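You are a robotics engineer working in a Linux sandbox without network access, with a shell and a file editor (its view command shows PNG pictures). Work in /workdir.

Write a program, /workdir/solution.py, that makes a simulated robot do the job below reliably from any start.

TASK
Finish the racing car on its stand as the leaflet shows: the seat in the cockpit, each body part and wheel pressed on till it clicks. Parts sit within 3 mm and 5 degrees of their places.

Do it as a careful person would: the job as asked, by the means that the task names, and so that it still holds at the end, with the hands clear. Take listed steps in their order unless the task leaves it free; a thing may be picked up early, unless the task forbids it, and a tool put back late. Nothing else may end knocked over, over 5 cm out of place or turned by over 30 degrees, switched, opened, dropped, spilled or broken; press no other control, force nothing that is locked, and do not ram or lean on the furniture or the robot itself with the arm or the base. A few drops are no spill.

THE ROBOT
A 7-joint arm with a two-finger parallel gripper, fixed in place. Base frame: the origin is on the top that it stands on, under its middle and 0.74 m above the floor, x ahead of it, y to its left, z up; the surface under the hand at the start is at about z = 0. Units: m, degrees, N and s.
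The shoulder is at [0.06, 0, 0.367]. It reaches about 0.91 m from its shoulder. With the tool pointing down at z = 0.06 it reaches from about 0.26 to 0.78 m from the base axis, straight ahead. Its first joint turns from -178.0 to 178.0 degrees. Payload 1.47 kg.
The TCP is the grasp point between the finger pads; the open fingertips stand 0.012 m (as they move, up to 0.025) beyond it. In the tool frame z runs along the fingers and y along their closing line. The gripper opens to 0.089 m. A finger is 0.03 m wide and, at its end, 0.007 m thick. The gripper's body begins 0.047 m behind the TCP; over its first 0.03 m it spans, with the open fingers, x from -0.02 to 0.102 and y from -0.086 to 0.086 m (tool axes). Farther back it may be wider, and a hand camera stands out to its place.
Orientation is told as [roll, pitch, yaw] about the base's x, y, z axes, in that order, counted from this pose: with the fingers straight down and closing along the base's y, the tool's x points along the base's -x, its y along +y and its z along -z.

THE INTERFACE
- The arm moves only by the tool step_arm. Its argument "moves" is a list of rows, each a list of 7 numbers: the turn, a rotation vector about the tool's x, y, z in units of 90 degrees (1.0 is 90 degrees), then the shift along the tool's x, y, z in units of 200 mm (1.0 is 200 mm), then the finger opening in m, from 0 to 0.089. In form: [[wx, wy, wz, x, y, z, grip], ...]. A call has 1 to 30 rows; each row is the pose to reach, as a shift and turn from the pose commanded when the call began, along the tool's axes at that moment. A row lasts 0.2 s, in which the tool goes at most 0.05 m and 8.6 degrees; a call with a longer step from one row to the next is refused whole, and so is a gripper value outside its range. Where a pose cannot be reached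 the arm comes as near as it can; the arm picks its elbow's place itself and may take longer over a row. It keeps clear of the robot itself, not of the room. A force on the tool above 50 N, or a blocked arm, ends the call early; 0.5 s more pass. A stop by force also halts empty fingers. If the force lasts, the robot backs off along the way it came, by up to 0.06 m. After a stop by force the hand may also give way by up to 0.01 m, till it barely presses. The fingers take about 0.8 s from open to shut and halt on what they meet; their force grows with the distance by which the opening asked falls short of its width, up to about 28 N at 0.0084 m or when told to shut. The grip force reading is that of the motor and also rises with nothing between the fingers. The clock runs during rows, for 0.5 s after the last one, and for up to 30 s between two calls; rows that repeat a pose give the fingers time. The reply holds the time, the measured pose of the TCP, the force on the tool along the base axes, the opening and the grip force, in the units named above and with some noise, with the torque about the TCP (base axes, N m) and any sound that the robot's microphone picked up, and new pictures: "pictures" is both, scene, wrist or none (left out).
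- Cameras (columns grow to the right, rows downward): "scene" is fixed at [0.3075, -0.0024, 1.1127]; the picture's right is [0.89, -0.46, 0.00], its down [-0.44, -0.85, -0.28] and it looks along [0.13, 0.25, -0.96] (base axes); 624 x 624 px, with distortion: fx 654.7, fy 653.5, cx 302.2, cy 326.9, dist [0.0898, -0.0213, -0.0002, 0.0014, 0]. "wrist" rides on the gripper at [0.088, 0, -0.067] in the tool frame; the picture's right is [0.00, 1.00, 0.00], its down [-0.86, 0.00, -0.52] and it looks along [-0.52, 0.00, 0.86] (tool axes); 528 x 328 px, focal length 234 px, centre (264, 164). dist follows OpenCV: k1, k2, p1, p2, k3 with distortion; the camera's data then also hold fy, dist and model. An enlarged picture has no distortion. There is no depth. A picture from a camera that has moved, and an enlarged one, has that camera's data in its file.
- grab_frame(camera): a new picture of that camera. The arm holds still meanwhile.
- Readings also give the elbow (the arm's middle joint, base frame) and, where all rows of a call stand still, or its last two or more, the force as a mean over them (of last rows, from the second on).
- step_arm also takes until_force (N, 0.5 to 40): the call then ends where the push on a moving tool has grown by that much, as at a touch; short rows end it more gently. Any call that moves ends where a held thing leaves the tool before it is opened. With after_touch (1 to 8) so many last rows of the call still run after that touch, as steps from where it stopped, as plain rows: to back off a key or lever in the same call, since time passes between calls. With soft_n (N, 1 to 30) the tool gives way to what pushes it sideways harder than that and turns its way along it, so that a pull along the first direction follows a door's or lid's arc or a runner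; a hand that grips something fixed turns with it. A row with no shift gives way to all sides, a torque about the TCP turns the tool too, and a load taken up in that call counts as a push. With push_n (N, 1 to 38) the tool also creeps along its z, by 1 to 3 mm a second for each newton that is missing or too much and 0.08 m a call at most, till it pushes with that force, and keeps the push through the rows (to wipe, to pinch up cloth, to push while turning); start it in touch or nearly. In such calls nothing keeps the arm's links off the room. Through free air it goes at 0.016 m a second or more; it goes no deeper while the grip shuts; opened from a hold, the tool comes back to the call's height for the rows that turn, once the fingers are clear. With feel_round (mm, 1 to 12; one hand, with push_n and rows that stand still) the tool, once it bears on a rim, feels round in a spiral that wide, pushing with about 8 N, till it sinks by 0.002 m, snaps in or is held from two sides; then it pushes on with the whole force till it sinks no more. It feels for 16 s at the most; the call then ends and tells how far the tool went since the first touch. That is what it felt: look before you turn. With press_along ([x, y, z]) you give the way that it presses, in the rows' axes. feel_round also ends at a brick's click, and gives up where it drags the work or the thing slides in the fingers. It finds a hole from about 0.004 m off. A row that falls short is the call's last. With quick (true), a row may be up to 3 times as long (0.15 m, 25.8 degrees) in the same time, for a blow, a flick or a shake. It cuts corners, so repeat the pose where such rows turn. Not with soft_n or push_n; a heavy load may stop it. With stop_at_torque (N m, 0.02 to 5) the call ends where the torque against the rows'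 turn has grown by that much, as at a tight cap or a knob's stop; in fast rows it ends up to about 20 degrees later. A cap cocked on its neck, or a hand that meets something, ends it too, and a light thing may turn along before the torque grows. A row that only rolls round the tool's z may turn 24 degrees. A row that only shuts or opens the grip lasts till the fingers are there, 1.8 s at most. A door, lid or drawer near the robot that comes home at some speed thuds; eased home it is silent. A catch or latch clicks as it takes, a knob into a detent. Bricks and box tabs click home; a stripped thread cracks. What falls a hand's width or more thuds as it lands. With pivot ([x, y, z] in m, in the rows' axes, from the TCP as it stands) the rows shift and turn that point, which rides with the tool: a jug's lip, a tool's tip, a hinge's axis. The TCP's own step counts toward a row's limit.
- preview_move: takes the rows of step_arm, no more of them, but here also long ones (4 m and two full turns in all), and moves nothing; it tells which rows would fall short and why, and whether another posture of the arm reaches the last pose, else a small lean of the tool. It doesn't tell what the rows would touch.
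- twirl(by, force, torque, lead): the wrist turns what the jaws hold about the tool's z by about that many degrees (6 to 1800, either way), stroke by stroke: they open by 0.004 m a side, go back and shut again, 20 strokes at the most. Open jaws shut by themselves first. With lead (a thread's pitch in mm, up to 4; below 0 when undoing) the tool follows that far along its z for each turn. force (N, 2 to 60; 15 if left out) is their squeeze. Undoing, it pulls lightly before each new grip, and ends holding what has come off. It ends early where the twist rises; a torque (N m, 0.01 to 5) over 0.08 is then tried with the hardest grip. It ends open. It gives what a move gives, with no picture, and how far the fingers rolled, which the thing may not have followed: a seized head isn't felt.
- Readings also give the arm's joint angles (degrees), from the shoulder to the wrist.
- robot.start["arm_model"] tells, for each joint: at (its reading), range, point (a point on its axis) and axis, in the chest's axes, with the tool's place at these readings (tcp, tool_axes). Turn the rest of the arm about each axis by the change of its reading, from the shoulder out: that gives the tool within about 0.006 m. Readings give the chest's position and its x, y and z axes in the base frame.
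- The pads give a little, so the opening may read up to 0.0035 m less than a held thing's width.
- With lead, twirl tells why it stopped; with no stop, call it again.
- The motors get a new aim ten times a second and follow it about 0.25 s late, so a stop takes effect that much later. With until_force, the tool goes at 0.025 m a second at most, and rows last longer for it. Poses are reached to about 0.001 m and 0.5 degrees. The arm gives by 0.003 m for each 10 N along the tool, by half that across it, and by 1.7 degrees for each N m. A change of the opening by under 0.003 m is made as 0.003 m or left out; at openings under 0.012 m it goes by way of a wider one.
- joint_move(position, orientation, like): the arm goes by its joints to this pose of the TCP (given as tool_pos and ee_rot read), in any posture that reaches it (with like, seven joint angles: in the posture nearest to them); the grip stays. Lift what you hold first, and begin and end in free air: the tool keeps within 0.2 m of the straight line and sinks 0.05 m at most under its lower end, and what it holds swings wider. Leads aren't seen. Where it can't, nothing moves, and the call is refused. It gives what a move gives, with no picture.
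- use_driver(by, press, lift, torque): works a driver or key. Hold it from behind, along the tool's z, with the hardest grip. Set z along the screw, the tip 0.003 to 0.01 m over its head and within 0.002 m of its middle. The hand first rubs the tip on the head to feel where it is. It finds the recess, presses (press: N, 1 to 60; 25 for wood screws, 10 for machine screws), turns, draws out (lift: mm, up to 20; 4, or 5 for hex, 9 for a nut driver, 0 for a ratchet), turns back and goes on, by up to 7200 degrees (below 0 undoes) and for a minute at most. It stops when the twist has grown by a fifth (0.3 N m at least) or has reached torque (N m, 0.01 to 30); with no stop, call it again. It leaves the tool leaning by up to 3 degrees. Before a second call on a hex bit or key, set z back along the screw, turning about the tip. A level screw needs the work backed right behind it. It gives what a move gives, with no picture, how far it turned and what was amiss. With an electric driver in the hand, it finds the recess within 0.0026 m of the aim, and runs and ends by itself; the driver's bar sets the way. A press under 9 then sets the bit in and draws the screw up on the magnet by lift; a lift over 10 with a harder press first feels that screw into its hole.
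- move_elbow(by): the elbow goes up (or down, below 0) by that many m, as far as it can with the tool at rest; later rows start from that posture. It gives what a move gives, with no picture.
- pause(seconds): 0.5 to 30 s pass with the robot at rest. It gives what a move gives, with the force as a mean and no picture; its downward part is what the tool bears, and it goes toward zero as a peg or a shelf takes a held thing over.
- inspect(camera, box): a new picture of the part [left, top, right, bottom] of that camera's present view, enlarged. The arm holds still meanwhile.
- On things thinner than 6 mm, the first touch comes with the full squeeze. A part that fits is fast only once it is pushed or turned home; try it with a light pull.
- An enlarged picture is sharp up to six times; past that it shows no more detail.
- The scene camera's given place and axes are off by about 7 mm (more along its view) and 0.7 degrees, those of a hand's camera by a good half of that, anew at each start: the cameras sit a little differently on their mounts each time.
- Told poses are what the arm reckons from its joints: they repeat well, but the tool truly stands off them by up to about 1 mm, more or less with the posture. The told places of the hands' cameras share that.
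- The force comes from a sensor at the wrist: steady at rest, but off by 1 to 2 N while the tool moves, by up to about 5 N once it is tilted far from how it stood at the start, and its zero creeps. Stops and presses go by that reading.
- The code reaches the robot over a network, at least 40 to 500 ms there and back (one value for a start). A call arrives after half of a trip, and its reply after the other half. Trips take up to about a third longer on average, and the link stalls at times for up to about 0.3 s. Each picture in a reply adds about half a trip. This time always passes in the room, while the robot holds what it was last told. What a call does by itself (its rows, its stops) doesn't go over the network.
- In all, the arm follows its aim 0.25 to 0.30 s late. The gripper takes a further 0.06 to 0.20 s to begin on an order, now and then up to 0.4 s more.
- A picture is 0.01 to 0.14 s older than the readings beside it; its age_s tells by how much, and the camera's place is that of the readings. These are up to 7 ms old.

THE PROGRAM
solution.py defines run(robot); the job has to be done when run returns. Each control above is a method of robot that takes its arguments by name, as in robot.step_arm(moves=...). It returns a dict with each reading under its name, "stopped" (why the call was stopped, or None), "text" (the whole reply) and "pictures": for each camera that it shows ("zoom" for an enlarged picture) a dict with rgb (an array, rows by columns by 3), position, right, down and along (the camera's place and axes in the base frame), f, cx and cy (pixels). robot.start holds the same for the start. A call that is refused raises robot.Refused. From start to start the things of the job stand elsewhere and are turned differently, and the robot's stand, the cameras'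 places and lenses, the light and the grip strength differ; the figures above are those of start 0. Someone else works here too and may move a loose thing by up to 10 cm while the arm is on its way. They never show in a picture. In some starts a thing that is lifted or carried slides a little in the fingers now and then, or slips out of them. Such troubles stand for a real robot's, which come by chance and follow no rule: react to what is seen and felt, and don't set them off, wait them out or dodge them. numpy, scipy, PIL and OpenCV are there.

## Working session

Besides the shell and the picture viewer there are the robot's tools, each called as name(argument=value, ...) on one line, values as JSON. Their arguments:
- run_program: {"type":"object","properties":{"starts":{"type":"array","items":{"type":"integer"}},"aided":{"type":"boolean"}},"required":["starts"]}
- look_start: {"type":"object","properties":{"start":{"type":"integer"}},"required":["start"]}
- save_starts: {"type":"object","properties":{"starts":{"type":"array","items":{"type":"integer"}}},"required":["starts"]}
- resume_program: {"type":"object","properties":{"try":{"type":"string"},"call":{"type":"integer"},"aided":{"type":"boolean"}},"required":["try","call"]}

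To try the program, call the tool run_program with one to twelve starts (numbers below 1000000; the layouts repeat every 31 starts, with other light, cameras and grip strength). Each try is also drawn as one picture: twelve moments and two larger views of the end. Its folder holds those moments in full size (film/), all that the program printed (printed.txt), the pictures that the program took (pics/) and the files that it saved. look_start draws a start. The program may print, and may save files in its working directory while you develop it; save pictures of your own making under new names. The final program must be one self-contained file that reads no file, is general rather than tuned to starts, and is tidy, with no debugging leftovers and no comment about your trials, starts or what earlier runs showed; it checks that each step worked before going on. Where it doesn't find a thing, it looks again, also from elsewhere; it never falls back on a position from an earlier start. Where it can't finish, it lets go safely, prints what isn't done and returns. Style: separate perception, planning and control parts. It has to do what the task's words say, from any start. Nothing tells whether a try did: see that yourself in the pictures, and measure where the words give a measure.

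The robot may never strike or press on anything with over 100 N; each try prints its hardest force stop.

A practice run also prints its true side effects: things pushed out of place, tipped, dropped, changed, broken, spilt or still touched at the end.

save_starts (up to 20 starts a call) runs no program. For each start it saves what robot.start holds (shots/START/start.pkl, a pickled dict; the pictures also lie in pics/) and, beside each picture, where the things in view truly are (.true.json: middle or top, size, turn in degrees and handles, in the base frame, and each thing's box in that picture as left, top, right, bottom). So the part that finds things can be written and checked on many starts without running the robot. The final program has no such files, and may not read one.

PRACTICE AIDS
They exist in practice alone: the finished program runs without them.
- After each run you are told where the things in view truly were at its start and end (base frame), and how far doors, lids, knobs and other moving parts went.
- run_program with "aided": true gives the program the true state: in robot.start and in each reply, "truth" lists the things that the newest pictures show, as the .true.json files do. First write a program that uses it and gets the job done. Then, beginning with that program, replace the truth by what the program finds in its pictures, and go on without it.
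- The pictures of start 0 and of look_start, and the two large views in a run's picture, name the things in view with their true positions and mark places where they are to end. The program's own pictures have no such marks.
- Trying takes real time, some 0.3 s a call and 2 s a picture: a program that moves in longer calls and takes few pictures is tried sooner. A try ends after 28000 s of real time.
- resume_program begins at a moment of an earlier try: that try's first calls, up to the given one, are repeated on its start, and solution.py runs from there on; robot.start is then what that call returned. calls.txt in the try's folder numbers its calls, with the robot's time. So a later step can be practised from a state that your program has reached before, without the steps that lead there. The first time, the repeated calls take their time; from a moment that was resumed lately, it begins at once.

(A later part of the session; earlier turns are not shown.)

```bash
cd /workdir && cat src/30_edges.py src/40_search.py
```

```text
# ======================================================================
# Perception: colours, outlines and fitting a shape to pictures
# ======================================================================

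TINTS = {
    "wood": (0.00, 0.00, 0.00),
    "white": (0.15, -0.12, 0.19),
    "teal": (-0.25, -0.85, 0.20),
    "yellow": (-0.25, 0.15, -0.80),
    "red": (-1.10, 0.74, 0.00),
    "dark": (-1.00, -0.10, 0.19),
    "brown": (-0.86, 0.05, 0.08),
    "steel": (-0.12, -0.08, 0.14),
}
TINT_SPREAD = np.array([0.45, 0.10, 0.10])
STUFFS = list(TINTS)
TINT_TABLE = np.array([TINTS[stuff] for stuff in STUFFS])


def tints_of(rgb):
    """Brightness, redness and blueness on a log scale, counted from those of the table's wood."""
    red, green, blue = np.moveaxis(np.log(cv2.GaussianBlur(rgb, (0, 0), 0.7) + 15.0), -1, 0)
    colours = np.stack([green, red - green, blue - green], -1)
    wooden = (red - blue > 0.31) & (red - blue < 0.8) & (green > 4.6)
    wood = np.median(colours[wooden], 0) if wooden.mean() > 0.03 else (5.2, 0.15, -0.28)
    return (colours - wood).astype(np.float32)


class View:
    """A picture with its camera. The mount is the camera's true pose in its told pose."""

    def __init__(self, picture, mount=np.eye(4)):
        self.rgb = picture["rgb"].astype(np.float32)
        self.f, self.centre = picture["f"], np.array([picture["cx"], picture["cy"]])
        self.size = np.array(self.rgb.shape[1::-1])
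        axes = np.column_stack([picture["right"], picture["down"], picture["along"]])
        left, _, right = np.linalg.svd(axes)
        self.told = pose(left @ right, picture["position"])
        self.camera = self.told @ mount
        self.tints = tints_of(self.rgb)

    def pixels(self, seen):
        """Where points in the camera's axes fall in the picture."""
        return seen[..., :2] / np.maximum(seen[..., 2:], 1e-3) * self.f + self.centre

    def project(self, points):
        return self.pixels(carry(inverse(self.camera), points))

    def grain(self, point):
        """The width of a pixel at a point."""
        return max(carry(inverse(self.camera), point)[2], 0.02) / self.f

    def rays(self, pixels):
        """Directions through pixels, in the camera's axes, with a depth of one."""
        return np.c_[(pixels - self.centre) / self.f, np.ones(len(pixels))]

    def onto_level(self, pixels, height):
        rays = self.rays(pixels) @ self.camera[:3, :3].T
        runs = (height - self.camera[2, 3]) / np.minimum(rays[:, 2:], -1e-3)
        return self.camera[:3, 3] + rays * runs

    def holds(self, pixels, margin=0):
        return ((pixels > margin) & (pixels < self.size - margin)).all(-1)

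    def sample(self, layer, pixels):
        grid = (pixels - 0.5).astype(np.float32)
        return cv2.remap(layer, grid[..., 0], grid[..., 1], cv2.INTER_LINEAR, borderMode=cv2.BORDER_REPLICATE)


def first_hits(rays, bodies):
    """Depth, stuff and body number of what each camera ray meets first; bodies are (solids, pose in the camera)."""
    depth, stuff, owner = np.full(len(rays), np.inf), np.zeros(len(rays), int), np.full(len(rays), -1)
    units = rays / np.linalg.norm(rays, axis=1, keepdims=True)
    for number, (solids, seen) in enumerate(bodies):
        eye, local = inverse(seen)[:3, 3], rays @ seen[:3, :3]
        middles = carry(seen, [solid.middle for solid in solids])
        misses = (middles ** 2).sum(1)[:, None] - (middles @ units.T).clip(0) ** 2
        for solid, miss in zip(solids, misses):
            near = np.flatnonzero(miss < solid.radius ** 2)
            if len(near):
                runs = solid.hit(eye, local[near])
                first = runs < depth[near]
                chosen = near[first]
                depth[chosen], stuff[chosen], owner[chosen] = runs[first], STUFFS.index(solid.stuff), number
    return depth, stuff, owner


class Outline:
    """Points on the visible borders between a shape's stuffs and what lies beside them."""

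    def __init__(self, view, solids, seen, others, spacing):
        points, normals, stuffs = [np.zeros((0, 3))], [np.zeros((0, 2))], []
        for solid in solids:
            ahead = carry(seen, solid.points)
            if solid.plain or ahead[:, 2].min() < 0.01:
                continue
            flat = view.pixels(ahead)
            ring = cv2.convexHull(flat.astype(np.float32), returnPoints=False).ravel()
            follow = np.roll(ring, -1)
            sides = flat[follow] - flat[ring]
            lengths = np.linalg.norm(sides, axis=1) + 1e-9
            ends = np.cumsum(lengths)
            stops = np.arange(spacing / 2, ends[-1], spacing)
            side = np.searchsorted(ends, stops)
            share = 1 - (ends[side] - stops) / lengths[side]
            first, second = solid.points[ring[side]], solid.points[follow[side]]
            points.append(first + share[:, None] * (second - first))
            normals.append(sides[side, ::-1] * [1, -1] / lengths[side, None])
            stuffs += [STUFFS.index(solid.stuff)] * len(side)
        self.points, self.normals = np.concatenate(points), np.concatenate(normals)
        self.inner = self.outer = np.array(stuffs, int)
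        self.pixels = view.pixels(carry(seen, self.points))
        self.keep(view.holds(self.pixels, 3))
        rays = view.rays(np.r_[self.pixels - self.normals, self.pixels + 2 * self.normals])
        depth, stuff, owner = (part.reshape(2, -1) for part in first_hits(rays, [(solids, seen)] + others))
        own_depth = carry(seen, self.points)[:, 2]
        self.outer = stuff[1]
        self.keep((owner[0] == 0) & (stuff[0] == self.inner) & (stuff[1] != self.inner)
                  & (depth[1] > own_depth - 3 * MM - 4 * own_depth / view.f))

    def keep(self, chosen):
        for name in ("points", "normals", "pixels", "inner", "outer"):
            setattr(self, name, getattr(self, name)[chosen])

    def match(self, view, reach):
        """Looks across the outline for the change of stuff; sets each point's offset (px) and strength."""
        self.offsets = self.strengths = np.zeros(len(self.points))
        if not len(self.points):
            return self
        reach = int(math.ceil(reach))
        span = int(np.clip(reach // 3, 3, 8))
        steps = np.arange(-reach - span, reach + span) + 0.5
        lines = self.pixels[:, None] + self.normals[:, None] * steps[:, None]
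        along = self.normals[:, None, ::-1] * [1, -1]
        tints, rgb = (sum(view.sample(layer, lines + k * along) for k in (-1.2, 0, 1.2)) / 3
                      for layer in (view.tints, view.rgb))
        change = TINT_TABLE[self.inner] - TINT_TABLE[self.outer]
        weights = change / TINT_SPREAD ** 2
        weights /= (weights * change).sum(1, keepdims=True)
        inside = ((tints - TINT_TABLE[self.outer][:, None]) * weights[:, None]).sum(2).clip(-0.3, 1.3)
        sums = np.c_[np.zeros(len(inside)), np.cumsum(inside, 1)]
        at = np.arange(span, span + 2 * reach + 1)
        falls = sum((2 * sums[:, at] - sums[:, at - k] - sums[:, at + k]) / k for k in (2, span)) / 2
        best = (falls * (1 - 0.4 * np.linspace(-1, 1, len(at)) ** 2)).argmax(1)
        rows = np.arange(len(best))
        window = rgb[rows[:, None], at[best][:, None] + np.arange(-3, 3)]
        slopes = (np.diff(window, axis=1) * (window[:, -1:] - window[:, :1])).sum(2).clip(1e-6) ** 2
        self.offsets = best - reach + slopes @ np.arange(-2, 3) / slopes.sum(1)
        self.strengths = (falls[rows, best] / 0.6).clip(0, 1) * view.holds(lines[rows, at[best]], 3)
        return self


def adjust(solids, views, place, others, spreads, reaches):
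    """Finds the numbers for which place(numbers, view) lays the shape on its edges in every view.

    The spreads tell how far each number may be from zero, the reaches how far (m) each round looks for
    edges. Also returns the share of the outline that lies on an edge, and how uncertain each number is."""
    numbers, probes = np.zeros(len(spreads)), np.eye(len(spreads)) * 1e-6
    prior = np.diag(1 / np.square(spreads))
    for reach in reaches:
        slopes, misses, weights, slack = [], [], [], []
        for view in views:
            seen = place(numbers, view)
            grain = max(seen[2, 3], 0.02) / view.f
            spacing = np.clip(max(1.5 * MM, reach / 2) / grain, 2.5, 14)
            outline = Outline(view, solids, seen, others(numbers, view), spacing).match(view, max(2.5, reach / grain))
            moved = np.array([view.pixels(carry(place(numbers + probe, view), outline.points)) for probe in probes])
            slopes.append(((moved - outline.pixels) * outline.normals).sum(2).T * grain / 1e-6)
            misses.append(outline.offsets * grain)
            weights.append(outline.strengths ** 2)
            slack.append(np.full(len(outline.points), max(0.3 * MM, 0.5 * grain, reach / 5)))
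        slopes, misses, weights, slack = map(np.concatenate, (slopes, misses, weights, slack))
        step = np.zeros(len(spreads))
        for softness in (4, 3, 2, 1, 1, 1):
            trust = weights / (1 + ((misses - slopes @ step) / (softness * slack)) ** 2) / (2 * slack) ** 2
            firmness = slopes.T @ (slopes * trust[:, None]) + prior
            step = np.linalg.solve(firmness, slopes.T @ (trust * misses) - prior @ numbers)
        numbers = numbers + step
    on_edge = (weights > 0.12) & (np.abs(misses - slopes @ step) < 2 * slack)
    return numbers, on_edge.sum() / max(len(on_edge), 15), np.sqrt(np.diag(np.linalg.inv(firmness)))


def fit(body, views, others, spreads, reaches, frame=np.eye(4)):
    """Moves a body onto its edges. The six spreads hold for shifts and turns along the frame's axes."""
    hinge = pose(frame[:3, :3], body.middle)

    def placed(numbers):
        return hinge @ nudge(numbers) @ inverse(hinge) @ body.pose

    near = {view: [(other.solids, inverse(view.camera) @ other.pose) for other in others] for view in views}
    numbers, support, _ = adjust(body.solids, views, lambda numbers, view: inverse(view.camera) @ placed(numbers),
                                 lambda _, view: near[view], spreads, reaches)
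    return body.at(placed(numbers)), support


# ======================================================================
# Perception: finding things by their colours
# ======================================================================

# Rows: the stuff expected. Columns: the stuff seen (wood, white, teal, yellow, red, dark).
AGREEMENT = np.array([[0.0, -0.4, -0.7, -0.7, -0.7, -0.4],
                      [-0.5, 1.0, -1.0, -1.0, -1.0, 0.0],
                      [-1.0, -0.2, 1.0, -1.0, -1.0, 0.1],
                      [-0.6, -1.0, -1.0, 1.0, -1.0, -0.3],
                      [-0.3, -1.0, -1.0, -1.0, 1.0, 0.1],
                      [-0.7, 0.0, -0.7, -0.5, -0.5, 1.0],
                      [0.0, 0.0, -1.0, -1.0, -0.5, 0.3],
                      [0.0, 0.3, -1.0, -1.0, -1.0, 0.3]], np.float32)
UNPAINTED = 255


def ramp(values, low, high):
    return ((values - low) / (high - low)).clip(0, 1)


def colour_shares(view):
    """For each pixel, how much it looks like wood, white, teal, yellow, red and dark stuff."""
    brightness, redness, blueness = np.moveaxis(view.tints, -1, 0)
    greyness = blueness - redness
    wooden = ((np.abs(greyness - 0.05) < 0.17) & (brightness > -0.3)).astype(np.float32)
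    window = (int(0.08 * view.f / max(view.camera[2, 3], 0.1)) + 1,) * 2
    glare = cv2.blur(greyness * wooden, window) / (cv2.blur(wooden, window) + 0.05)
    teal, red = ramp(-redness, 0.25, 0.45), ramp(redness, 0.3, 0.5)
    yellow = ramp(-blueness, 0.25, 0.45) * (1 - red) * (1 - teal)
    plain = 1 - teal - red - yellow
    grey, dim = ramp(greyness - glare.clip(0), 0.08, 0.19), ramp(-brightness, 0.2, 0.55)
    white, dark = plain * grey * (1 - dim), plain * np.maximum(grey * dim, ramp(-brightness, 0.8, 1.2))
    return np.dstack([plain - white - dark, white, teal, yellow, red, dark])


def silhouettes(view, body):
    """Outline in the picture and stuff of each of a body's solids, the farthest first."""
    into_view = inverse(view.camera)
    ahead = [(carry(into_view, points), solid) for points, solid in zip(body.points, body.solids)]
    ahead.sort(key=lambda piece: -np.linalg.norm(piece[0].mean(0)))
    return [(cv2.convexHull(view.pixels(points * [1, 1, 0] + points.clip(0.02) * EZ).astype(np.float32))[:, 0],
             STUFFS.index(solid.stuff)) for points, solid in ahead if points[:, 2].max() > 0.03]


def paint(canvas, shapes):
    for outline, stuff in shapes:
        cv2.fillConvexPoly(canvas, ((outline - 0.5) * 8).round().astype(np.int32), stuff, shift=3)
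    return canvas


def grown(mask, pixels):
    side = 2 * max(1, round(pixels)) + 1
    return cv2.dilate(mask.astype(np.uint8), cv2.getStructuringElement(cv2.MORPH_ELLIPSE, (side, side))) > 0


class Evidence:
    """What a view shows beside the bodies that are already accounted for."""

    def __init__(self, view, known):
        self.view, self.shares = view, colour_shares(view)
        self.open = np.ones(view.size[::-1], bool)
        for body in known:
            self.cover(body)

    def cover(self, body):
        covered = paint(np.zeros(self.open.shape, np.uint8), [(ring, 1) for ring, _ in silhouettes(self.view, body)])
        self.open &= ~grown(covered, min(1 + 1.5 * MM / self.view.grain(body.middle), 6))

    def patches(self, stuffs, height, least, most):
        """Middle and width (m) of each patch of these stuffs whose area (square mm) lies in the range."""
        mask = (self.shares[..., [STUFFS.index(stuff) for stuff in stuffs]].sum(2) > 0.6) & self.open
        _, _, boxes, middles = cv2.connectedComponentsWithStats(mask.astype(np.uint8))
        found = []
        for box, spot in zip(boxes[1:], self.view.onto_level(middles[1:] + 0.5, height)):
            grain = self.view.grain(spot)
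            if least < box[4] * (grain / MM) ** 2 < most:
                found.append((spot, max(box[2:4]) * grain))
        return found

    def judge(self, bodies, slack):
        """Slides each body by up to the slack (m) to where the colours agree with it best.

        Gives for each the area (square mm) that speaks for it, that area's share of what should show, and the body."""
        view, grain = self.view, self.view.grain(bodies[0].middle)
        cell = max(1, int(1.3 * MM / grain))
        free, rim = round(slack / grain / cell), 2 + round(3 * MM / grain / cell)
        drawn = [silhouettes(view, body) for body in bodies]
        if not all(drawn):
            return []
        spread = np.concatenate([outline for shapes in drawn for outline, _ in shapes]).clip(-view.size, 2 * view.size)
        corner = np.floor(spread.min(0)).astype(int) - rim * cell
        size = (np.ptp(spread, axis=0) / cell).astype(int) + 2 * rim + 2
        crop = np.c_[np.eye(2), free * cell - corner]
        layers = np.dstack([self.shares, np.ones(self.open.shape, np.float32)]) * self.open[..., None]
        layers = cv2.warpAffine(layers, crop, tuple((size + 2 * free) * cell), flags=cv2.INTER_NEAREST)
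        layers = layers.reshape(-1, cell, size[0] + 2 * free, cell, 7).mean((1, 3))
        speaks = np.moveaxis(layers[..., :6] @ AGREEMENT.T, -1, 0).copy()
        verdicts = []
        for body, shapes in zip(bodies, drawn):
            stuffs = paint(np.full(size[::-1], UNPAINTED, np.uint8), [((ring - corner) / cell, k) for ring, k in shapes])
            inside = stuffs != UNPAINTED
            stuffs[grown(inside, rim) & ~grown(inside, 1)] = 0
            scores = sum(cv2.matchTemplate(speaks[k], (stuffs == k).astype(np.float32), cv2.TM_CCORR)
                         for k in {0} | {k for _, k in shapes})
            _, score, _, (column, row) = cv2.minMaxLoc(scores)
            shown = layers[row:row + size[1], column:column + size[0], 6][inside].sum()
            pixel = view.project(body.middle)[None] + (np.array([column, row]) - free) * cell
            slid = shift(view.onto_level(pixel, body.middle[2])[0] - body.middle) @ body.pose
            verdicts.append((score * (grain * cell / MM) ** 2, score / max(shown, 0.35 * inside.sum(), 1), body.at(slid)))
        return sorted(verdicts, key=lambda verdict: -verdict[0])


ON_TABLE = (15 * MM, 15 * MM, 0.4 * MM, 0.004, 0.004, 0.3)


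def turned_about(body, spot, anchor, step):
    """The body at every so many degrees, with its anchor point over the spot."""
    return [body.at(shift(*spot[:2], 0) @ turn(EZ, angle) @ shift(*-anchor[:2], 0) @ body.pose)
            for angle in range(0, 360, step)]


def find_chassis(view, known):
    """The bare chassis, found from the teal cockpit in its dark frame, or None."""
    evidence, bare = Evidence(view, known), Body("chassis", CHASSIS)
    cockpit = np.array([0, -16.7, 50]) * MM
    guesses = [verdict for spot, _ in evidence.patches(["teal"], cockpit[2], 600, 3500) if within_reach(spot, 0.85)
               for verdict in evidence.judge(turned_about(bare, spot, cockpit, 6), 12 * MM)[:1]]
    for area, share, body in sorted(guesses, key=lambda verdict: -verdict[0])[:3]:
        if area > 3000 and share > 0.3:
            body, support = fit(body, [view], known, (0.02, 0.02, 3 * MM, 0.01, 0.01, 0.1), (0.010, 0.006, 0.003))
            if support > 0.5:
                return body
    return None


def within_reach(spot, radius):
    return np.hypot(spot[0], spot[1]) < radius


def find_leaflet(views, hands, car):
    """The leaflet that stands behind the car: paper above its foot, wood before and beside it."""
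    foot = np.linspace(-0.2, 0.2, 21)
    paper = [(x, 0.532 * z, z) for x in foot for z in (0.006, 0.02)]
    paper += [(x, 0.532 * z, z) for x in (-0.203, 0.203) for z in np.linspace(0.01, 0.06, 8)]
    wood = [(x, -y, 0) for x in foot for y in (0.006, 0.02)]
    wood += [(x, 0.532 * z, z) for x in (-0.219, 0.219) for z in np.linspace(0.01, 0.06, 8)]
    signs = np.r_[np.ones(len(paper)), -np.ones(len(wood))]
    layers = []
    for view, holder in zip(views, hands):
        evidence = Evidence(view, [car, holder, ROBOT_STAND])
        layer = (evidence.shares[..., 1] - evidence.shares[..., 0]) * evidence.open
        layers.append(np.pad(layer[1:-1, 1:-1], 1))
    offsets = np.array(list(itertools.product(np.arange(-0.3, 0.3, 0.006), np.arange(0.08, 0.3, 0.005), [0.0])))
    best = []
    for angle in range(-14, 15, 2):
        points = carry(car.pose, carry(turn(EZ, angle), paper + wood) + offsets[:, None])
        scores = sum(view.sample(layer, view.project(points)) @ signs for view, layer in zip(views, layers))
        best.append((scores.max(), angle, offsets[scores.argmax()]))
    score, angle, offset = max(best, key=lambda entry: entry[0])
    return Body("leaflet", LEAFLET, car.pose @ shift(offset) @ turn(EZ, angle)) if score > 0.3 * len(signs) else None


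def recognise(view, spot, width, resting, known):
    """Which of the resting bodies lies at a patch, fitted to the view; None if none does."""
    evidence = Evidence(view, known)
    guesses = []
    for body in resting:
        reach = max(width, np.linalg.norm((body.high - body.low)[:2])) / 2
        guesses += evidence.judge(turned_about(body, spot, body.middle, 15), min(reach, 0.06))
    finalists = []
    for _, share, body in sorted(guesses, key=lambda verdict: -verdict[0]):
        if len(finalists) < 5 and share > 0.15 and not any(
                other.name == body.name and apart(other.pose, body.pose)[1] < 40 for other in finalists):
            finalists.append(body)
    verdicts = []
    for body in finalists:
        body, support = fit(body, [view], known, ON_TABLE, (0.007, 0.004, 0.002, 0.001))
        verdicts += [(area * (1 + support), body) for area, share, _ in evidence.judge([body], 0)
                     if share > 0.4 and support > 0.4]
    return max(verdicts, key=lambda verdict: verdict[0])[1] if verdicts else None
```

```bash
cd /workdir && cat src/45_lookout.py src/50_routes.py src/55_grips.py
```

```text
# ======================================================================
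# Perception: the hand's camera and what is known of the bench
# ======================================================================

WHEEL_REST = 22.5 * MM
ANY_STUFF = ["white", "teal", "yellow", "red", "dark"]


def standing(name):
    return Body(name, SHAPES[name], shift(0, 0, WHEEL_REST if name.endswith("wheel") else 0))


class Lookout:
    """Takes the pictures, and keeps track of the car, the leaflet and the loose parts."""

    def __init__(self, robot, arm):
        self.robot, self.arm = robot, arm
        self.first = View(robot.start["pictures"]["wrist"])
        self.camera = inverse(arm.tool) @ self.first.told
        self.mount = np.eye(4)
        self.car = self.leaflet = None
        self.loose = []
        self.unplaced = [step.part for step in STEPS]

    def look(self):
        return View(self.robot.grab_frame(camera="wrist")["pictures"]["wrist"], self.mount)

    def close_up(self, points, border):
        """An enlarged view that takes in the points with a border (m) round them."""
        seen = carry(inverse(self.arm.tool @ self.camera @ self.mount), points)
        pixels, size = self.first.pixels(seen).clip(0, self.first.size), self.first.size
        wanted = np.ptp(pixels, axis=0) + 2 * border * self.first.f / max(seen[:, 2].mean(), 0.05)
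        half = size / 2 * np.clip((wanted / size).max(), 1 / 6, 1)
        middle = ((pixels.min(0) + pixels.max(0)) / 2).clip(half, size - half)
        box = np.r_[middle - half, middle + half].round().astype(int).tolist()
        return View(self.robot.inspect(camera="wrist", box=box)["pictures"]["zoom"], self.mount)

    def tool_in(self, view):
        return view.told @ inverse(self.camera)

    def fingers_in(self, view):
        return fingers(self.tool_in(view), self.arm.opening)

    def obstacles(self, but=None):
        """Everything known beside the car."""
        return [body for body in [ROBOT_STAND, self.leaflet] + self.loose if body is not None and body is not but]

    def known(self, view, but=None):
        return [self.car, self.fingers_in(view)] + self.obstacles(but)

    def calibrate(self, views):
        """Finds the camera's true place on the hand and the car's on the table, from views of the bare chassis."""
        level = shift(*self.car.pose[:2, 3], 0) @ turn(EZ, heading(self.car.pose))
        hands = {view: self.fingers_in(view) for view in views}
        numbers, support, _ = adjust(
            CHASSIS, views, lambda numbers, view: inverse(view.told @ nudge(numbers[:6])) @ level @ nudge(numbers[6:]),
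            lambda numbers, view: [(hands[view].solids, inverse(view.told @ nudge(numbers[:6])) @ hands[view].pose)],
            [0.005, 0.005, 0.008, 0.007, 0.007, 0.007, 0.01, 0.01, 0.3 * MM, 0.001, 0.001, 0.02],
            (0.016, 0.012, 0.008, 0.005, 0.003, 0.0015, 0.001))
        if support > 0.55:
            self.mount, self.car = nudge(numbers[:6]), self.car.at(level @ nudge(numbers[6:]))
            for view in views:
                view.camera = view.told @ self.mount
        return support > 0.55

    def missing(self):
        names = list(self.unplaced)
        for body in self.loose:
            names.remove(body.name)
        return names

    def take_stock(self, view, near=None):
        """Forgets the parts that are gone from their spots, and looks closely at anything new while some are missing."""
        for body in list(self.loose):
            evidence = Evidence(view, self.known(view, but=body))
            pixels = view.project(np.concatenate(body.points))
            if view.holds(pixels).all() and evidence.open[pixels[:, 1].astype(int), pixels[:, 0].astype(int)].mean() > 0.6:
                if all(share < 0.15 for _, share, _ in evidence.judge([body], 3 * MM)):
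                    self.loose.remove(body)
        near = self.car.middle if near is None else near
        patches = Evidence(view, self.known(view)).patches(ANY_STUFF, 0.015, 150, 12000)
        for spot, width in sorted(patches, key=lambda patch: math.dist(patch[0], near)):
            if self.missing() and self.may_hold_part(spot) and width < 0.25:
                self.examine(view, spot, width)

    def may_hold_part(self, spot):
        across, along, _ = carry(inverse(self.car.pose), spot)
        return abs(across) < 0.47 and -0.42 < along < 0.34 and within_reach(spot, 0.92)

    def examine(self, view, spot, width):
        """Takes a close-up of a patch and notes the parts that it is made of."""
        half = max(width / 2, 0.03)
        close = self.close_up(spot + half * np.array([EX, -EX, EY, -EY]), 0.02)
        for _ in range(3):
            left = [(patch, size) for patch, size in Evidence(close, self.known(close)).patches(ANY_STUFF, 0.015, 120, 12000)
                    if math.dist(patch, spot) < half]
            if not left or not self.missing():
                return
            resting = [standing(name) for name in sorted(set(self.missing()))]
            body = recognise(close, *max(left, key=lambda patch: patch[1]), resting, self.known(close))
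            if body is None or body.gap([self.car] + self.obstacles(), 0) < -3 * MM:
                return
            self.loose.append(self.facing_out(body) if is_wheel(body) else body)

    def facing_out(self, wheel):
        outward = self.car.pose[:3, 0] * carry(inverse(self.car.pose), wheel.middle)[0]
        return wheel if wheel.pose[:3, 0] @ outward > 0 else wheel.at(wheel.pose @ turn(EZ, 180))

    def refine(self, part, view):
        """The loose part as this near view shows it, or None where it isn't there."""
        known = self.known(view, but=part)
        spreads = np.array(ON_TABLE) * [1, 1, 3 if is_wheel(part) else 1, 1, 1, 1]
        body, support = fit(part, [view], known, spreads, (0.005, 0.003, 0.0015, 0.001))
        verdicts = Evidence(view, known).judge([body], 0)
        self.loose.remove(part)
        if support < 0.45 or not verdicts or verdicts[0][1] < 0.35:
            return None
        self.loose.append(body)
        return body

    def load_in(self, view, load, spreads, reaches):
        """A part in the fingers fitted to a view, in the tool's axes, with the share of its outline that shows."""
        tool = self.tool_in(view)
        body, support = fit(load.at(tool @ load.pose), [view], self.known(view), spreads, reaches, tool)
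        return in_hand(body, tool), support

    def car_seen_in(self, view, load):
        """The car's pose as it appears from where the arm stands now."""
        others = [self.fingers_in(view), load.at(self.tool_in(view) @ load.pose)] + self.obstacles()
        car, support = fit(self.car, [view], others, [0.6 * MM] * 3 + [0.002] * 3, (0.002, 0.001, 0.001))
        return car.pose if support > 0.4 else self.car.pose

    def part_on_car(self, where, view):
        """Distance (m) and angle (degrees) of a part from its place on the car; infinite where it isn't seen near it."""
        known = [self.fingers_in(view)] + self.obstacles()
        expected = Body(where.part, SHAPES[where.part], self.car.pose @ where.pose)
        car, _ = fit(self.car, [view], known + [expected], [0.6 * MM] * 3 + [0.002] * 3, (0.002, 0.001, 0.001))
        expected = expected.at(car.pose @ where.pose)
        spreads = [2 * MM, 0.7 * MM, 0.7 * MM] if is_wheel(expected) else [0.7 * MM, 0.7 * MM, 2 * MM]
        body, support = fit(expected, [view], known + [car], spreads + [0.03] * 3, (0.005, 0.003, 0.0015, 0.001), car.pose)
        if is_wheel(body):
            body = spun_towards(body, EZ)
        return apart(expected.pose, body.pose) if support > 0.45 else (math.inf, math.inf)

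    def note_mounted(self, where):
        added = [Solid(solid.stuff, carry(where.pose, solid.points) / MM) for solid in SHAPES[where.part]]
        self.car = Body("car", self.car.solids + added, self.car.pose)
        self.unplaced.remove(where.part)


# ======================================================================
# Planning: tool poses and the ways between them
# ======================================================================

POINTING_DOWN = pose(np.diag([-1.0, 1.0, -1.0]))
SHOULDER = np.array([0.06, 0.0, 0.367])
WRIST_REACH = 0.642
JOINT_MARGINS = np.array([3, 3, 3, 2, 3, 3, 12])
TRAVEL_HEIGHT, LOOKOUT_HEIGHT = 0.16, 0.42


def tool_pose(position, angles):
    roll, pitch, yaw = angles
    return shift(position) @ turn(EZ, yaw) @ turn(EY, pitch) @ turn(EX, roll) @ POINTING_DOWN


def tool_angles(tool):
    axes = tool @ POINTING_DOWN
    return np.degrees([math.atan2(axes[2, 1], axes[2, 2]), -math.asin(axes[2, 0]), math.atan2(axes[1, 0], axes[0, 0])])


def bearing(point):
    return math.degrees(math.atan2(point[1] - SHOULDER[1], point[0] - SHOULDER[0]))


def from_polar(azimuth, radius, height, twist, lean_side=0.0, lean_in=0.0):
    """A tool pose as the arm sees it. The last joint runs from end to end as the twist goes from 0 to 360."""
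    lean = pose(rotation(np.radians([lean_side, lean_in, 0.0])))
    return (shift(*SHOULDER[:2], 0) @ turn(EZ, azimuth) @ shift(radius, 0, height) @ lean @ turn(EZ, -twist)
            @ POINTING_DOWN)


def to_polar(tool):
    azimuth = bearing(tool[:3, 3])
    axes = turn(EZ, -azimuth) @ tool @ POINTING_DOWN
    hinge = np.cross(EZ, axes[:3, 2])
    lean = hinge * math.acos(min(1.0, axes[2, 2])) / max(np.linalg.norm(hinge), 1e-9)
    twist = -heading(rotation(-lean) @ axes[:3, :3]) % 360
    return np.array([azimuth, math.dist(tool[:2, 3], SHOULDER[:2]), tool[2, 3], twist, *np.degrees(lean[:2])])


class Joints:
    """The arm's chain of joints, from the model that the robot gives."""

    def __init__(self, start):
        model = start["arm_model"]
        chest = pose(np.transpose(start["chest axes"]), start["chest position"])
        self.readings, self.limits = np.array(model["at"]), np.array(model["range"])
        self.points, self.axes = carry(chest, model["point"]), np.array(model["axis"]) @ chest[:3, :3].T
        self.tool = chest @ pose(np.transpose(model["tool_axes"]), model["tcp"])

    def chain(self, angles):
        """The tool's pose, and a point on each joint's axis with that axis."""
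        link, points, axes = np.eye(4), [], []
        for point, axis, change in zip(self.points, self.axes, np.radians(angles - self.readings)):
            points.append(carry(link, point))
            axes.append(link[:3, :3] @ axis)
            spin = rotation(axis * change)
            link = link @ pose(spin, point - spin @ point)
        return link @ self.tool, np.array(points), np.array(axes)

    def solve(self, tool):
        """Joint angles for a tool pose, with the elbow up and well inside every range; None if there are none."""
        azimuth, radius, _, twist, _, _ = to_polar(tool)
        angles = np.array([azimuth, 110 * radius - 40, 0, 205 - 190 * radius, 0, 35, twist - 180])
        for attempt in range(25):
            reached, points, axes = self.chain(angles)
            miss = np.r_[tool[:3, 3] - reached[:3, 3], 0.3 * rotation_vector(tool @ inverse(reached))]
            if np.linalg.norm(miss) < 0.5 * MM and attempt > 3:
                inside = (angles > self.limits[:, 0] + JOINT_MARGINS) & (angles < self.limits[:, 1] - JOINT_MARGINS)
                return angles if inside.all() and math.dist(points[4], SHOULDER) < WRIST_REACH else None
            rates = np.r_[np.cross(axes, reached[:3, 3] - points).T, 0.3 * axes.T]
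            undo = rates.T @ np.linalg.inv(rates @ rates.T + 1e-4 * np.eye(6))
            settle = -np.radians(angles) * [0, 0, 0.5, 0, 0.1, 0, 0] * (attempt < 12)
            change = undo @ (miss - rates @ settle) + settle
            angles = angles + np.degrees(change) * min(1.0, 0.4 / np.abs(change).max())
        return None


def line(start, goal, stride=0.045, sweep=8.0):
    """Poses along the straight way, without the first."""
    distance, angle = apart(start, goal)
    count = max(1, math.ceil(distance / stride), math.ceil(angle / sweep))
    step = inverse(start) @ goal
    six = np.r_[step[:3, 3], rotation_vector(step)]
    return [start @ nudge(six * k / count) for k in range(1, count + 1)]


def arc(start, goal):
    """Poses along the way round the robot between two polar poses, without the first."""
    fine = [from_polar(*spot) for spot in np.linspace(start, goal, 13)]
    steps = np.array([apart(a, b) for a, b in zip(fine, fine[1:])])
    count = math.ceil(12 * (steps.max(0) / [0.044, 7.8]).max())
    return [from_polar(*spot) for spot in np.linspace(start, goal, count + 1)[1:]]


def room(poses, opening, load, obstacles, enough):
    """The least gap that the hand and its load (a body in the tool's axes) keep along the poses."""
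    for tool in poses:
        enough = hand(tool, opening).gap(obstacles, enough)
        if load is not None:
            enough = load.at(tool @ load.pose).gap(obstacles, enough)
        if enough < 0:
            break
    return enough


def route(start, goal, opening, load, obstacles):
    """Poses from one polar pose up, round the robot and down to another, as low as leaves room."""
    def raised(spot, height, nearest=0.0, farthest=1.0):
        return np.r_[spot[0], np.clip(spot[1], nearest, farthest), max(spot[2], height), spot[3:]]

    first, last = raised(start, TRAVEL_HEIGHT), raised(goal, TRAVEL_HEIGHT)
    wanted = min(0.02, room([from_polar(*first), from_polar(*last)], opening, load, obstacles, 0.03) - 3 * MM)
    ways = [[first, last]] if np.abs(first - last)[[0, 3]].max() < 25 else []
    for height, farthest in itertools.product((TRAVEL_HEIGHT, 0.22, 0.28, 0.36), (0.66, 0.5, 0.42, 0.34)):
        if height < 0.3 or farthest < 0.45:
            ways.append([first, raised(start, height, 0.3, farthest), raised(goal, height, 0.3, farthest), last])
    for way in ways:
        middle = [tool for a, b in zip(way, way[1:]) for tool in arc(a, b)]
        if room(middle, opening, load, obstacles, wanted) >= wanted:
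            return arc(start, first) + middle + arc(last, goal)
    return None


# ======================================================================
# Planning: the leaflet's steps, and how to take hold of each part
# ======================================================================

# Where a part belongs on the car; from there, the shift to where the push begins and to where the hand looks.
Place = namedtuple("Place", "title part pose entry hover")


def place(title, part, position, entry, aside=(0, 0, 0), angle=0):
    entry = np.array(entry) * MM
    hover = entry * (1 + 5 * MM / np.linalg.norm(entry)) + np.array(aside) * MM
    return Place(title, part, shift(np.array(position) * MM) @ turn(EZ, angle), entry, hover)


STEPS = [
    place("seat", "seat", (0, -15.8, 38.0), (0, 0, 20.5)),
    place("right side pod", "right pod", (28.55, 17.5, 33.25), (0, 0, 9), aside=(4, 0, 0)),
    place("left side pod", "left pod", (-28.55, 17.5, 33.25), (0, 0, 9), aside=(-4, 0, 0)),
    place("engine cowl", "cowl", (0, 56.3, 49.3), (0, 0, 9)),
    place("front aerofoil", "aerofoil", (0, -132.0, 32.7), (0, 0, 9)),
    place("nose cone", "nose", (0, -89.7, 49.5), (0, 0, 9)),
    place("tail spoiler", "spoiler", (0, 126.6, 49.3), (0, 0, 9)),
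    place("right front wheel", "front wheel", (50.7, FRONT_AXLE, AXLE_HEIGHT), (15, 0, 0)),
    place("left front wheel", "front wheel", (-50.7, FRONT_AXLE, AXLE_HEIGHT), (-15, 0, 0), angle=180),
    place("right rear wheel", "rear wheel", (49.9, REAR_AXLE, AXLE_HEIGHT), (15, 0, 0)),
    place("left rear wheel", "rear wheel", (-49.9, REAR_AXLE, AXLE_HEIGHT), (-15, 0, 0), angle=180),
]

# The fingertips close along the axis, at the point or up to the bite beyond it, and stay over the floor (all in
# mm). Only a firm pinch serves to press the part on; the others fetch it to where a firm one can be had.
Pinch = namedtuple("Pinch", "point axis width bite floor slides firm")


def firm(point, axis, width, bite, floor=1.5, slides=(0,)):
    return Pinch(point, axis, width, bite, floor, slides, True)


def light(point, axis, width, bite):
    return Pinch(point, axis, width, bite, 1.5, (0, -9, 9), False)


def pod_pinches(side):
    return [firm((4.8 * side, 0, 5), EY, 56.8, 3), light((-5 * side, 0, 5), EY, 56.8, 3),
            light((0, -8, 13), EX, 25.4, 9), light((0, -22, 13), EX, 25.4, 9), light((-2 * side, 16, 10), EX, 23, 8)]


WHEEL_PINCHES = [firm((3.5, 0, 0), EY, 41.8, 8, slides=(0, -3, 3))]
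PINCHES = {
    "seat": [firm((0, 10, 29.5), EX, 19.8, 7, floor=22.5, slides=(0, -6, 6)),
             light((0, 9, 24), EX, 19.8, 12), light((0, 0, 5), EY, 31.7, 3)],
    "right pod": pod_pinches(1),
    "left pod": pod_pinches(-1),
    "cowl": [firm((0, -20, 19), EX, 29.3, 10, floor=6), light((0, -40, 20), EX, 29.3, 12),
             light((0, 5, 14), EX, 27.5, 10), light((0, 30, 9), EX, 22.5, 7)],
    "aerofoil": [firm((0, 1.35, 8.5), EY, 22.9, 4, floor=4.5), light((0, 1.35, 9.5), EY, 22.9, 5),
                 light((51, 0, 4), EY, 28.6, 2.5), light((-51, 0, 4), EY, 28.6, 2.5)],
    "nose": [firm((0, 14, 9), EX, 25.2, 7), light((0, 10, 11.5), EX, 25, 9), light((0, 38, 12), EX, 27, 10),
             light((0, -14, 9), EX, 22, 7), light((0, -34, 6), EX, 19, 4)],
    "spoiler": [firm((0, 0, 25), EX, 56.5, 11), light((0, 0, 31), EX, 56.5, 16),
                light((27, 0, 32), EY, 26.7, 10), light((-27, 0, 32), EY, 26.7, 10)],
    "front wheel": WHEEL_PINCHES,
    "rear wheel": WHEEL_PINCHES,
}
PAD_HALF_WIDTH, FINGER_THICKNESS = 16 * MM, 7 * MM
APPROACH, LIFT, CLEAR, RELEASE = 0.085, 0.09, 1.2 * MM, 6 * MM

Grip = namedtuple("Grip", "cost key tool width firm")
Pick = namedtuple("Pick", "grip opening draw ready")


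def is_wheel(body):
    return body.name.endswith("wheel")


def is_upright(body):
    return abs(body.pose[2, 0]) < 0.15 if is_wheel(body) else body.pose[2, 2] > 0.97


def grips_on(part):
    """Ways to close the fingers on a part as it lies, the best first."""
    grips = []
    for number, pinch in enumerate(PINCHES[part.name]):
        point, axis = carry(part.pose, np.array(pinch.point) * MM), part.pose[:3, :3] @ pinch.axis
        if abs(axis[2]) > 0.4 or (pinch.floor > 2 and not is_upright(part)):
            continue
        width, leans = pinch.width * MM, (0, -9, 9, -18, 18)
        for side, tilt, lean, slide in itertools.product((1, -1), (0, -12, 12, -24, 24, -36, 36), leans, pinch.slides):
            across = np.cross(EZ, side * axis) / np.linalg.norm(axis[:2])
            frame = pose(np.column_stack([across, side * axis, np.cross(across, side * axis)]), point)
            frame = frame @ turn(EX, lean) @ turn(EY, tilt) @ shift(slide * MM, 0, 0)
            droop = PAD_HALF_WIDTH * abs(frame[2, 0]) + (width / 2 + 4 * MM + FINGER_THICKNESS) * abs(frame[2, 1])
            bite = min(pinch.bite * MM, (frame[2, 3] - droop - pinch.floor * MM) / -frame[2, 2])
            if bite >= 0:
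                cost = ((not pinch.firm) + 0.6 * (tilt / 12) ** 2 + (0.3 if is_wheel(part) else 2) * (lean / 9) ** 2
                        + 0.1 * abs(slide) + 2 * (1 - bite / (pinch.bite * MM)))
                grips.append(Grip(cost, (part.name, number, side, tilt, lean, slide),
                                  frame @ shift(0, 0, bite - fingertip(width)), width,
                                  pinch.firm and is_upright(part) and (lean == 0 or is_wheel(part))))
    return sorted(grips, key=lambda grip: grip.cost)


def spun_towards(wheel, direction):
    """A wheel turned on its axle so that its z axis comes nearest to the direction."""
    local = wheel.pose[:3, :3].T @ direction
    return wheel.at(wheel.pose @ turn(EX, math.degrees(math.atan2(-local[1], local[2]))))


def in_hand(part, tool):
    """The part as a body in the tool's axes."""
    load = part.at(inverse(tool) @ part.pose)
    return spun_towards(load, -EZ) if is_wheel(part) else load


class Planner:
    """Chooses grips and spots that the arm reaches and where nothing is in the way."""

    def __init__(self, start):
        self.joints = Joints(start)
        self.failed = set()

    def strain(self, *tools):
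        """A cost for tool poses that are awkward for the arm; infinite for those out of its reach."""
        cost = 0.0
        for tool in tools:
            angles = self.joints.solve(tool)
            if angles is None:
                return math.inf
            cost = max(cost, (abs(angles[6]) - 125) / 20, (45 - angles[3]) / 10, (abs(angles[4]) - 40) / 20)
        return cost

    def mounting_cost(self, load, width, where, car, obstacles):
        """What it costs to bring a part, held so, to its place and to let go there; infinite if that can't be done."""
        home = car.pose @ where.pose @ inverse(load.pose)
        hover = shift(car.pose[:3, :3] @ where.hover) @ home
        poses = [home, hover] + [shift(0, 0, rise) @ tool for tool in (home, hover) for rise in (0.02, 0.05)]
        gap = room(poses, width + RELEASE, None, [car] + obstacles, 3 * MM)
        return self.strain(home, shift(0, 0, LIFT) @ hover) + (3 * MM - gap) / MM if gap > 0.5 * MM else math.inf

    def way_out(self, part, grip, obstacles):
        """The level shift after which the gripped part can go straight up; None if there is none."""
        column = Body(part.name, [Solid(solid.stuff, np.r_[points, points + LIFT * EZ] / MM)
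                                  for solid, points in zip(part.solids, part.points)])
        wanted = min(CLEAR, part.gap(obstacles, 2 * CLEAR) - 0.3 * MM)
        load, ways = part.at(inverse(grip.tool) @ part.pose), [turn(EZ, angle)[:3, 0] for angle in range(0, 360, 20)]

        def goes_up(draw, spare):
            rises = [shift(draw + rise * EZ) @ grip.tool for rise in (0.015, 0.03, 0.05, 0.07, LIFT)]
            return (column.at(shift(draw)).gap(obstacles, spare) >= spare
                    and room(rises, grip.width, None, obstacles, CLEAR) >= CLEAR and self.strain(rises[0]) < math.inf)

        if goes_up(np.zeros(3), wanted):
            return np.zeros(3)
        for length in np.arange(0.005, 0.1, 0.005):
            ways = [way for way in ways if room([shift(way * length + 2 * MM * EZ) @ grip.tool], grip.width, load,
                                                obstacles, wanted) >= wanted]
            for way in ways:
                if goes_up(way * length, 4 * MM):
                    return way * length + 2 * MM * EZ
        return None

    def entry_for(self, part, grip, obstacles):
        """The opening with which the hand gets to a grip and what that costs; None if it doesn't."""
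        poses = [grip.tool @ shift(0, 0, -back) for back in (0, 0.02, 0.04, 0.06, APPROACH)]
        for penalty, spare in ((0, 14 * MM), (0.5, 10 * MM), (1.5, 6.5 * MM)):
            opening = grip.width + spare
            gap = room(poses, opening, None, obstacles, 4 * MM)
            if gap > CLEAR and room(poses[:2], opening, None, [part], 0.5 * MM) >= 0.5 * MM:
                return opening, penalty + (4 * MM - gap) / MM
        return None

    def pick(self, part, where, car, obstacles, present=None, firm_only=False):
        """The best way to take a part for its place, or None. A grip near the present tool pose is preferred."""
        best, best_cost = None, math.inf
        for grip in grips_on(part):
            cost = grip.cost + (present is not None and apart(present, grip.tool)[1] > 10)
            if cost + (0 if grip.firm else 12) >= best_cost or grip.key in self.failed or (firm_only and not grip.firm):
                continue
            entry = self.entry_for(part, grip, [car] + obstacles)
            if entry is None:
                continue
            cost += entry[1] + self.strain(grip.tool, grip.tool @ shift(0, 0, -APPROACH))
            if cost >= best_cost:
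                continue
            onward = self.mounting_cost(in_hand(part, grip.tool), grip.width, where, car, obstacles) if grip.firm else 12
            ready = grip.firm and onward < 12
            cost += min(onward, 12)
            if cost < best_cost and (ready or not firm_only):
                draw = self.way_out(part, grip, [car] + obstacles)
                if draw is not None:
                    best, best_cost = Pick(grip, entry[0], draw, ready), cost
        return best

    def spare_spot(self, load, width, where, car, obstacles, near):
        """A tool pose that stands a held part on free table beside the car, fit for a firm grip; None if there is none."""
        rest = shift(0, 0, -load.at(np.eye(4)).low[2])
        spots = [carry(car.pose, [x, y, 0]) * [1, 1, 0] for x in np.arange(-0.24, 0.25, 0.03) for y in np.arange(-0.24, 0.01, 0.03)]
        spots.sort(key=lambda spot: math.dist(spot, near) + 2 * abs(math.dist(spot[:2], SHOULDER[:2]) - 0.45))
        for spare, spot, angle in itertools.product((0.04, 0.015), spots, (0, 180, 90, -90)):
            part = load.at(shift(spot) @ turn(EZ, heading(car.pose @ where.pose) + angle) @ rest)
            tool = part.pose @ inverse(load.pose)
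            if (part.gap([car] + obstacles, spare) >= spare and self.strain(tool) < 1
                    and room([tool], width + 2 * RELEASE, None, [car] + obstacles, 0.01) >= 0.01
                    and self.pick(part, where, car, obstacles, firm_only=True)):
                return tool
        return None
```

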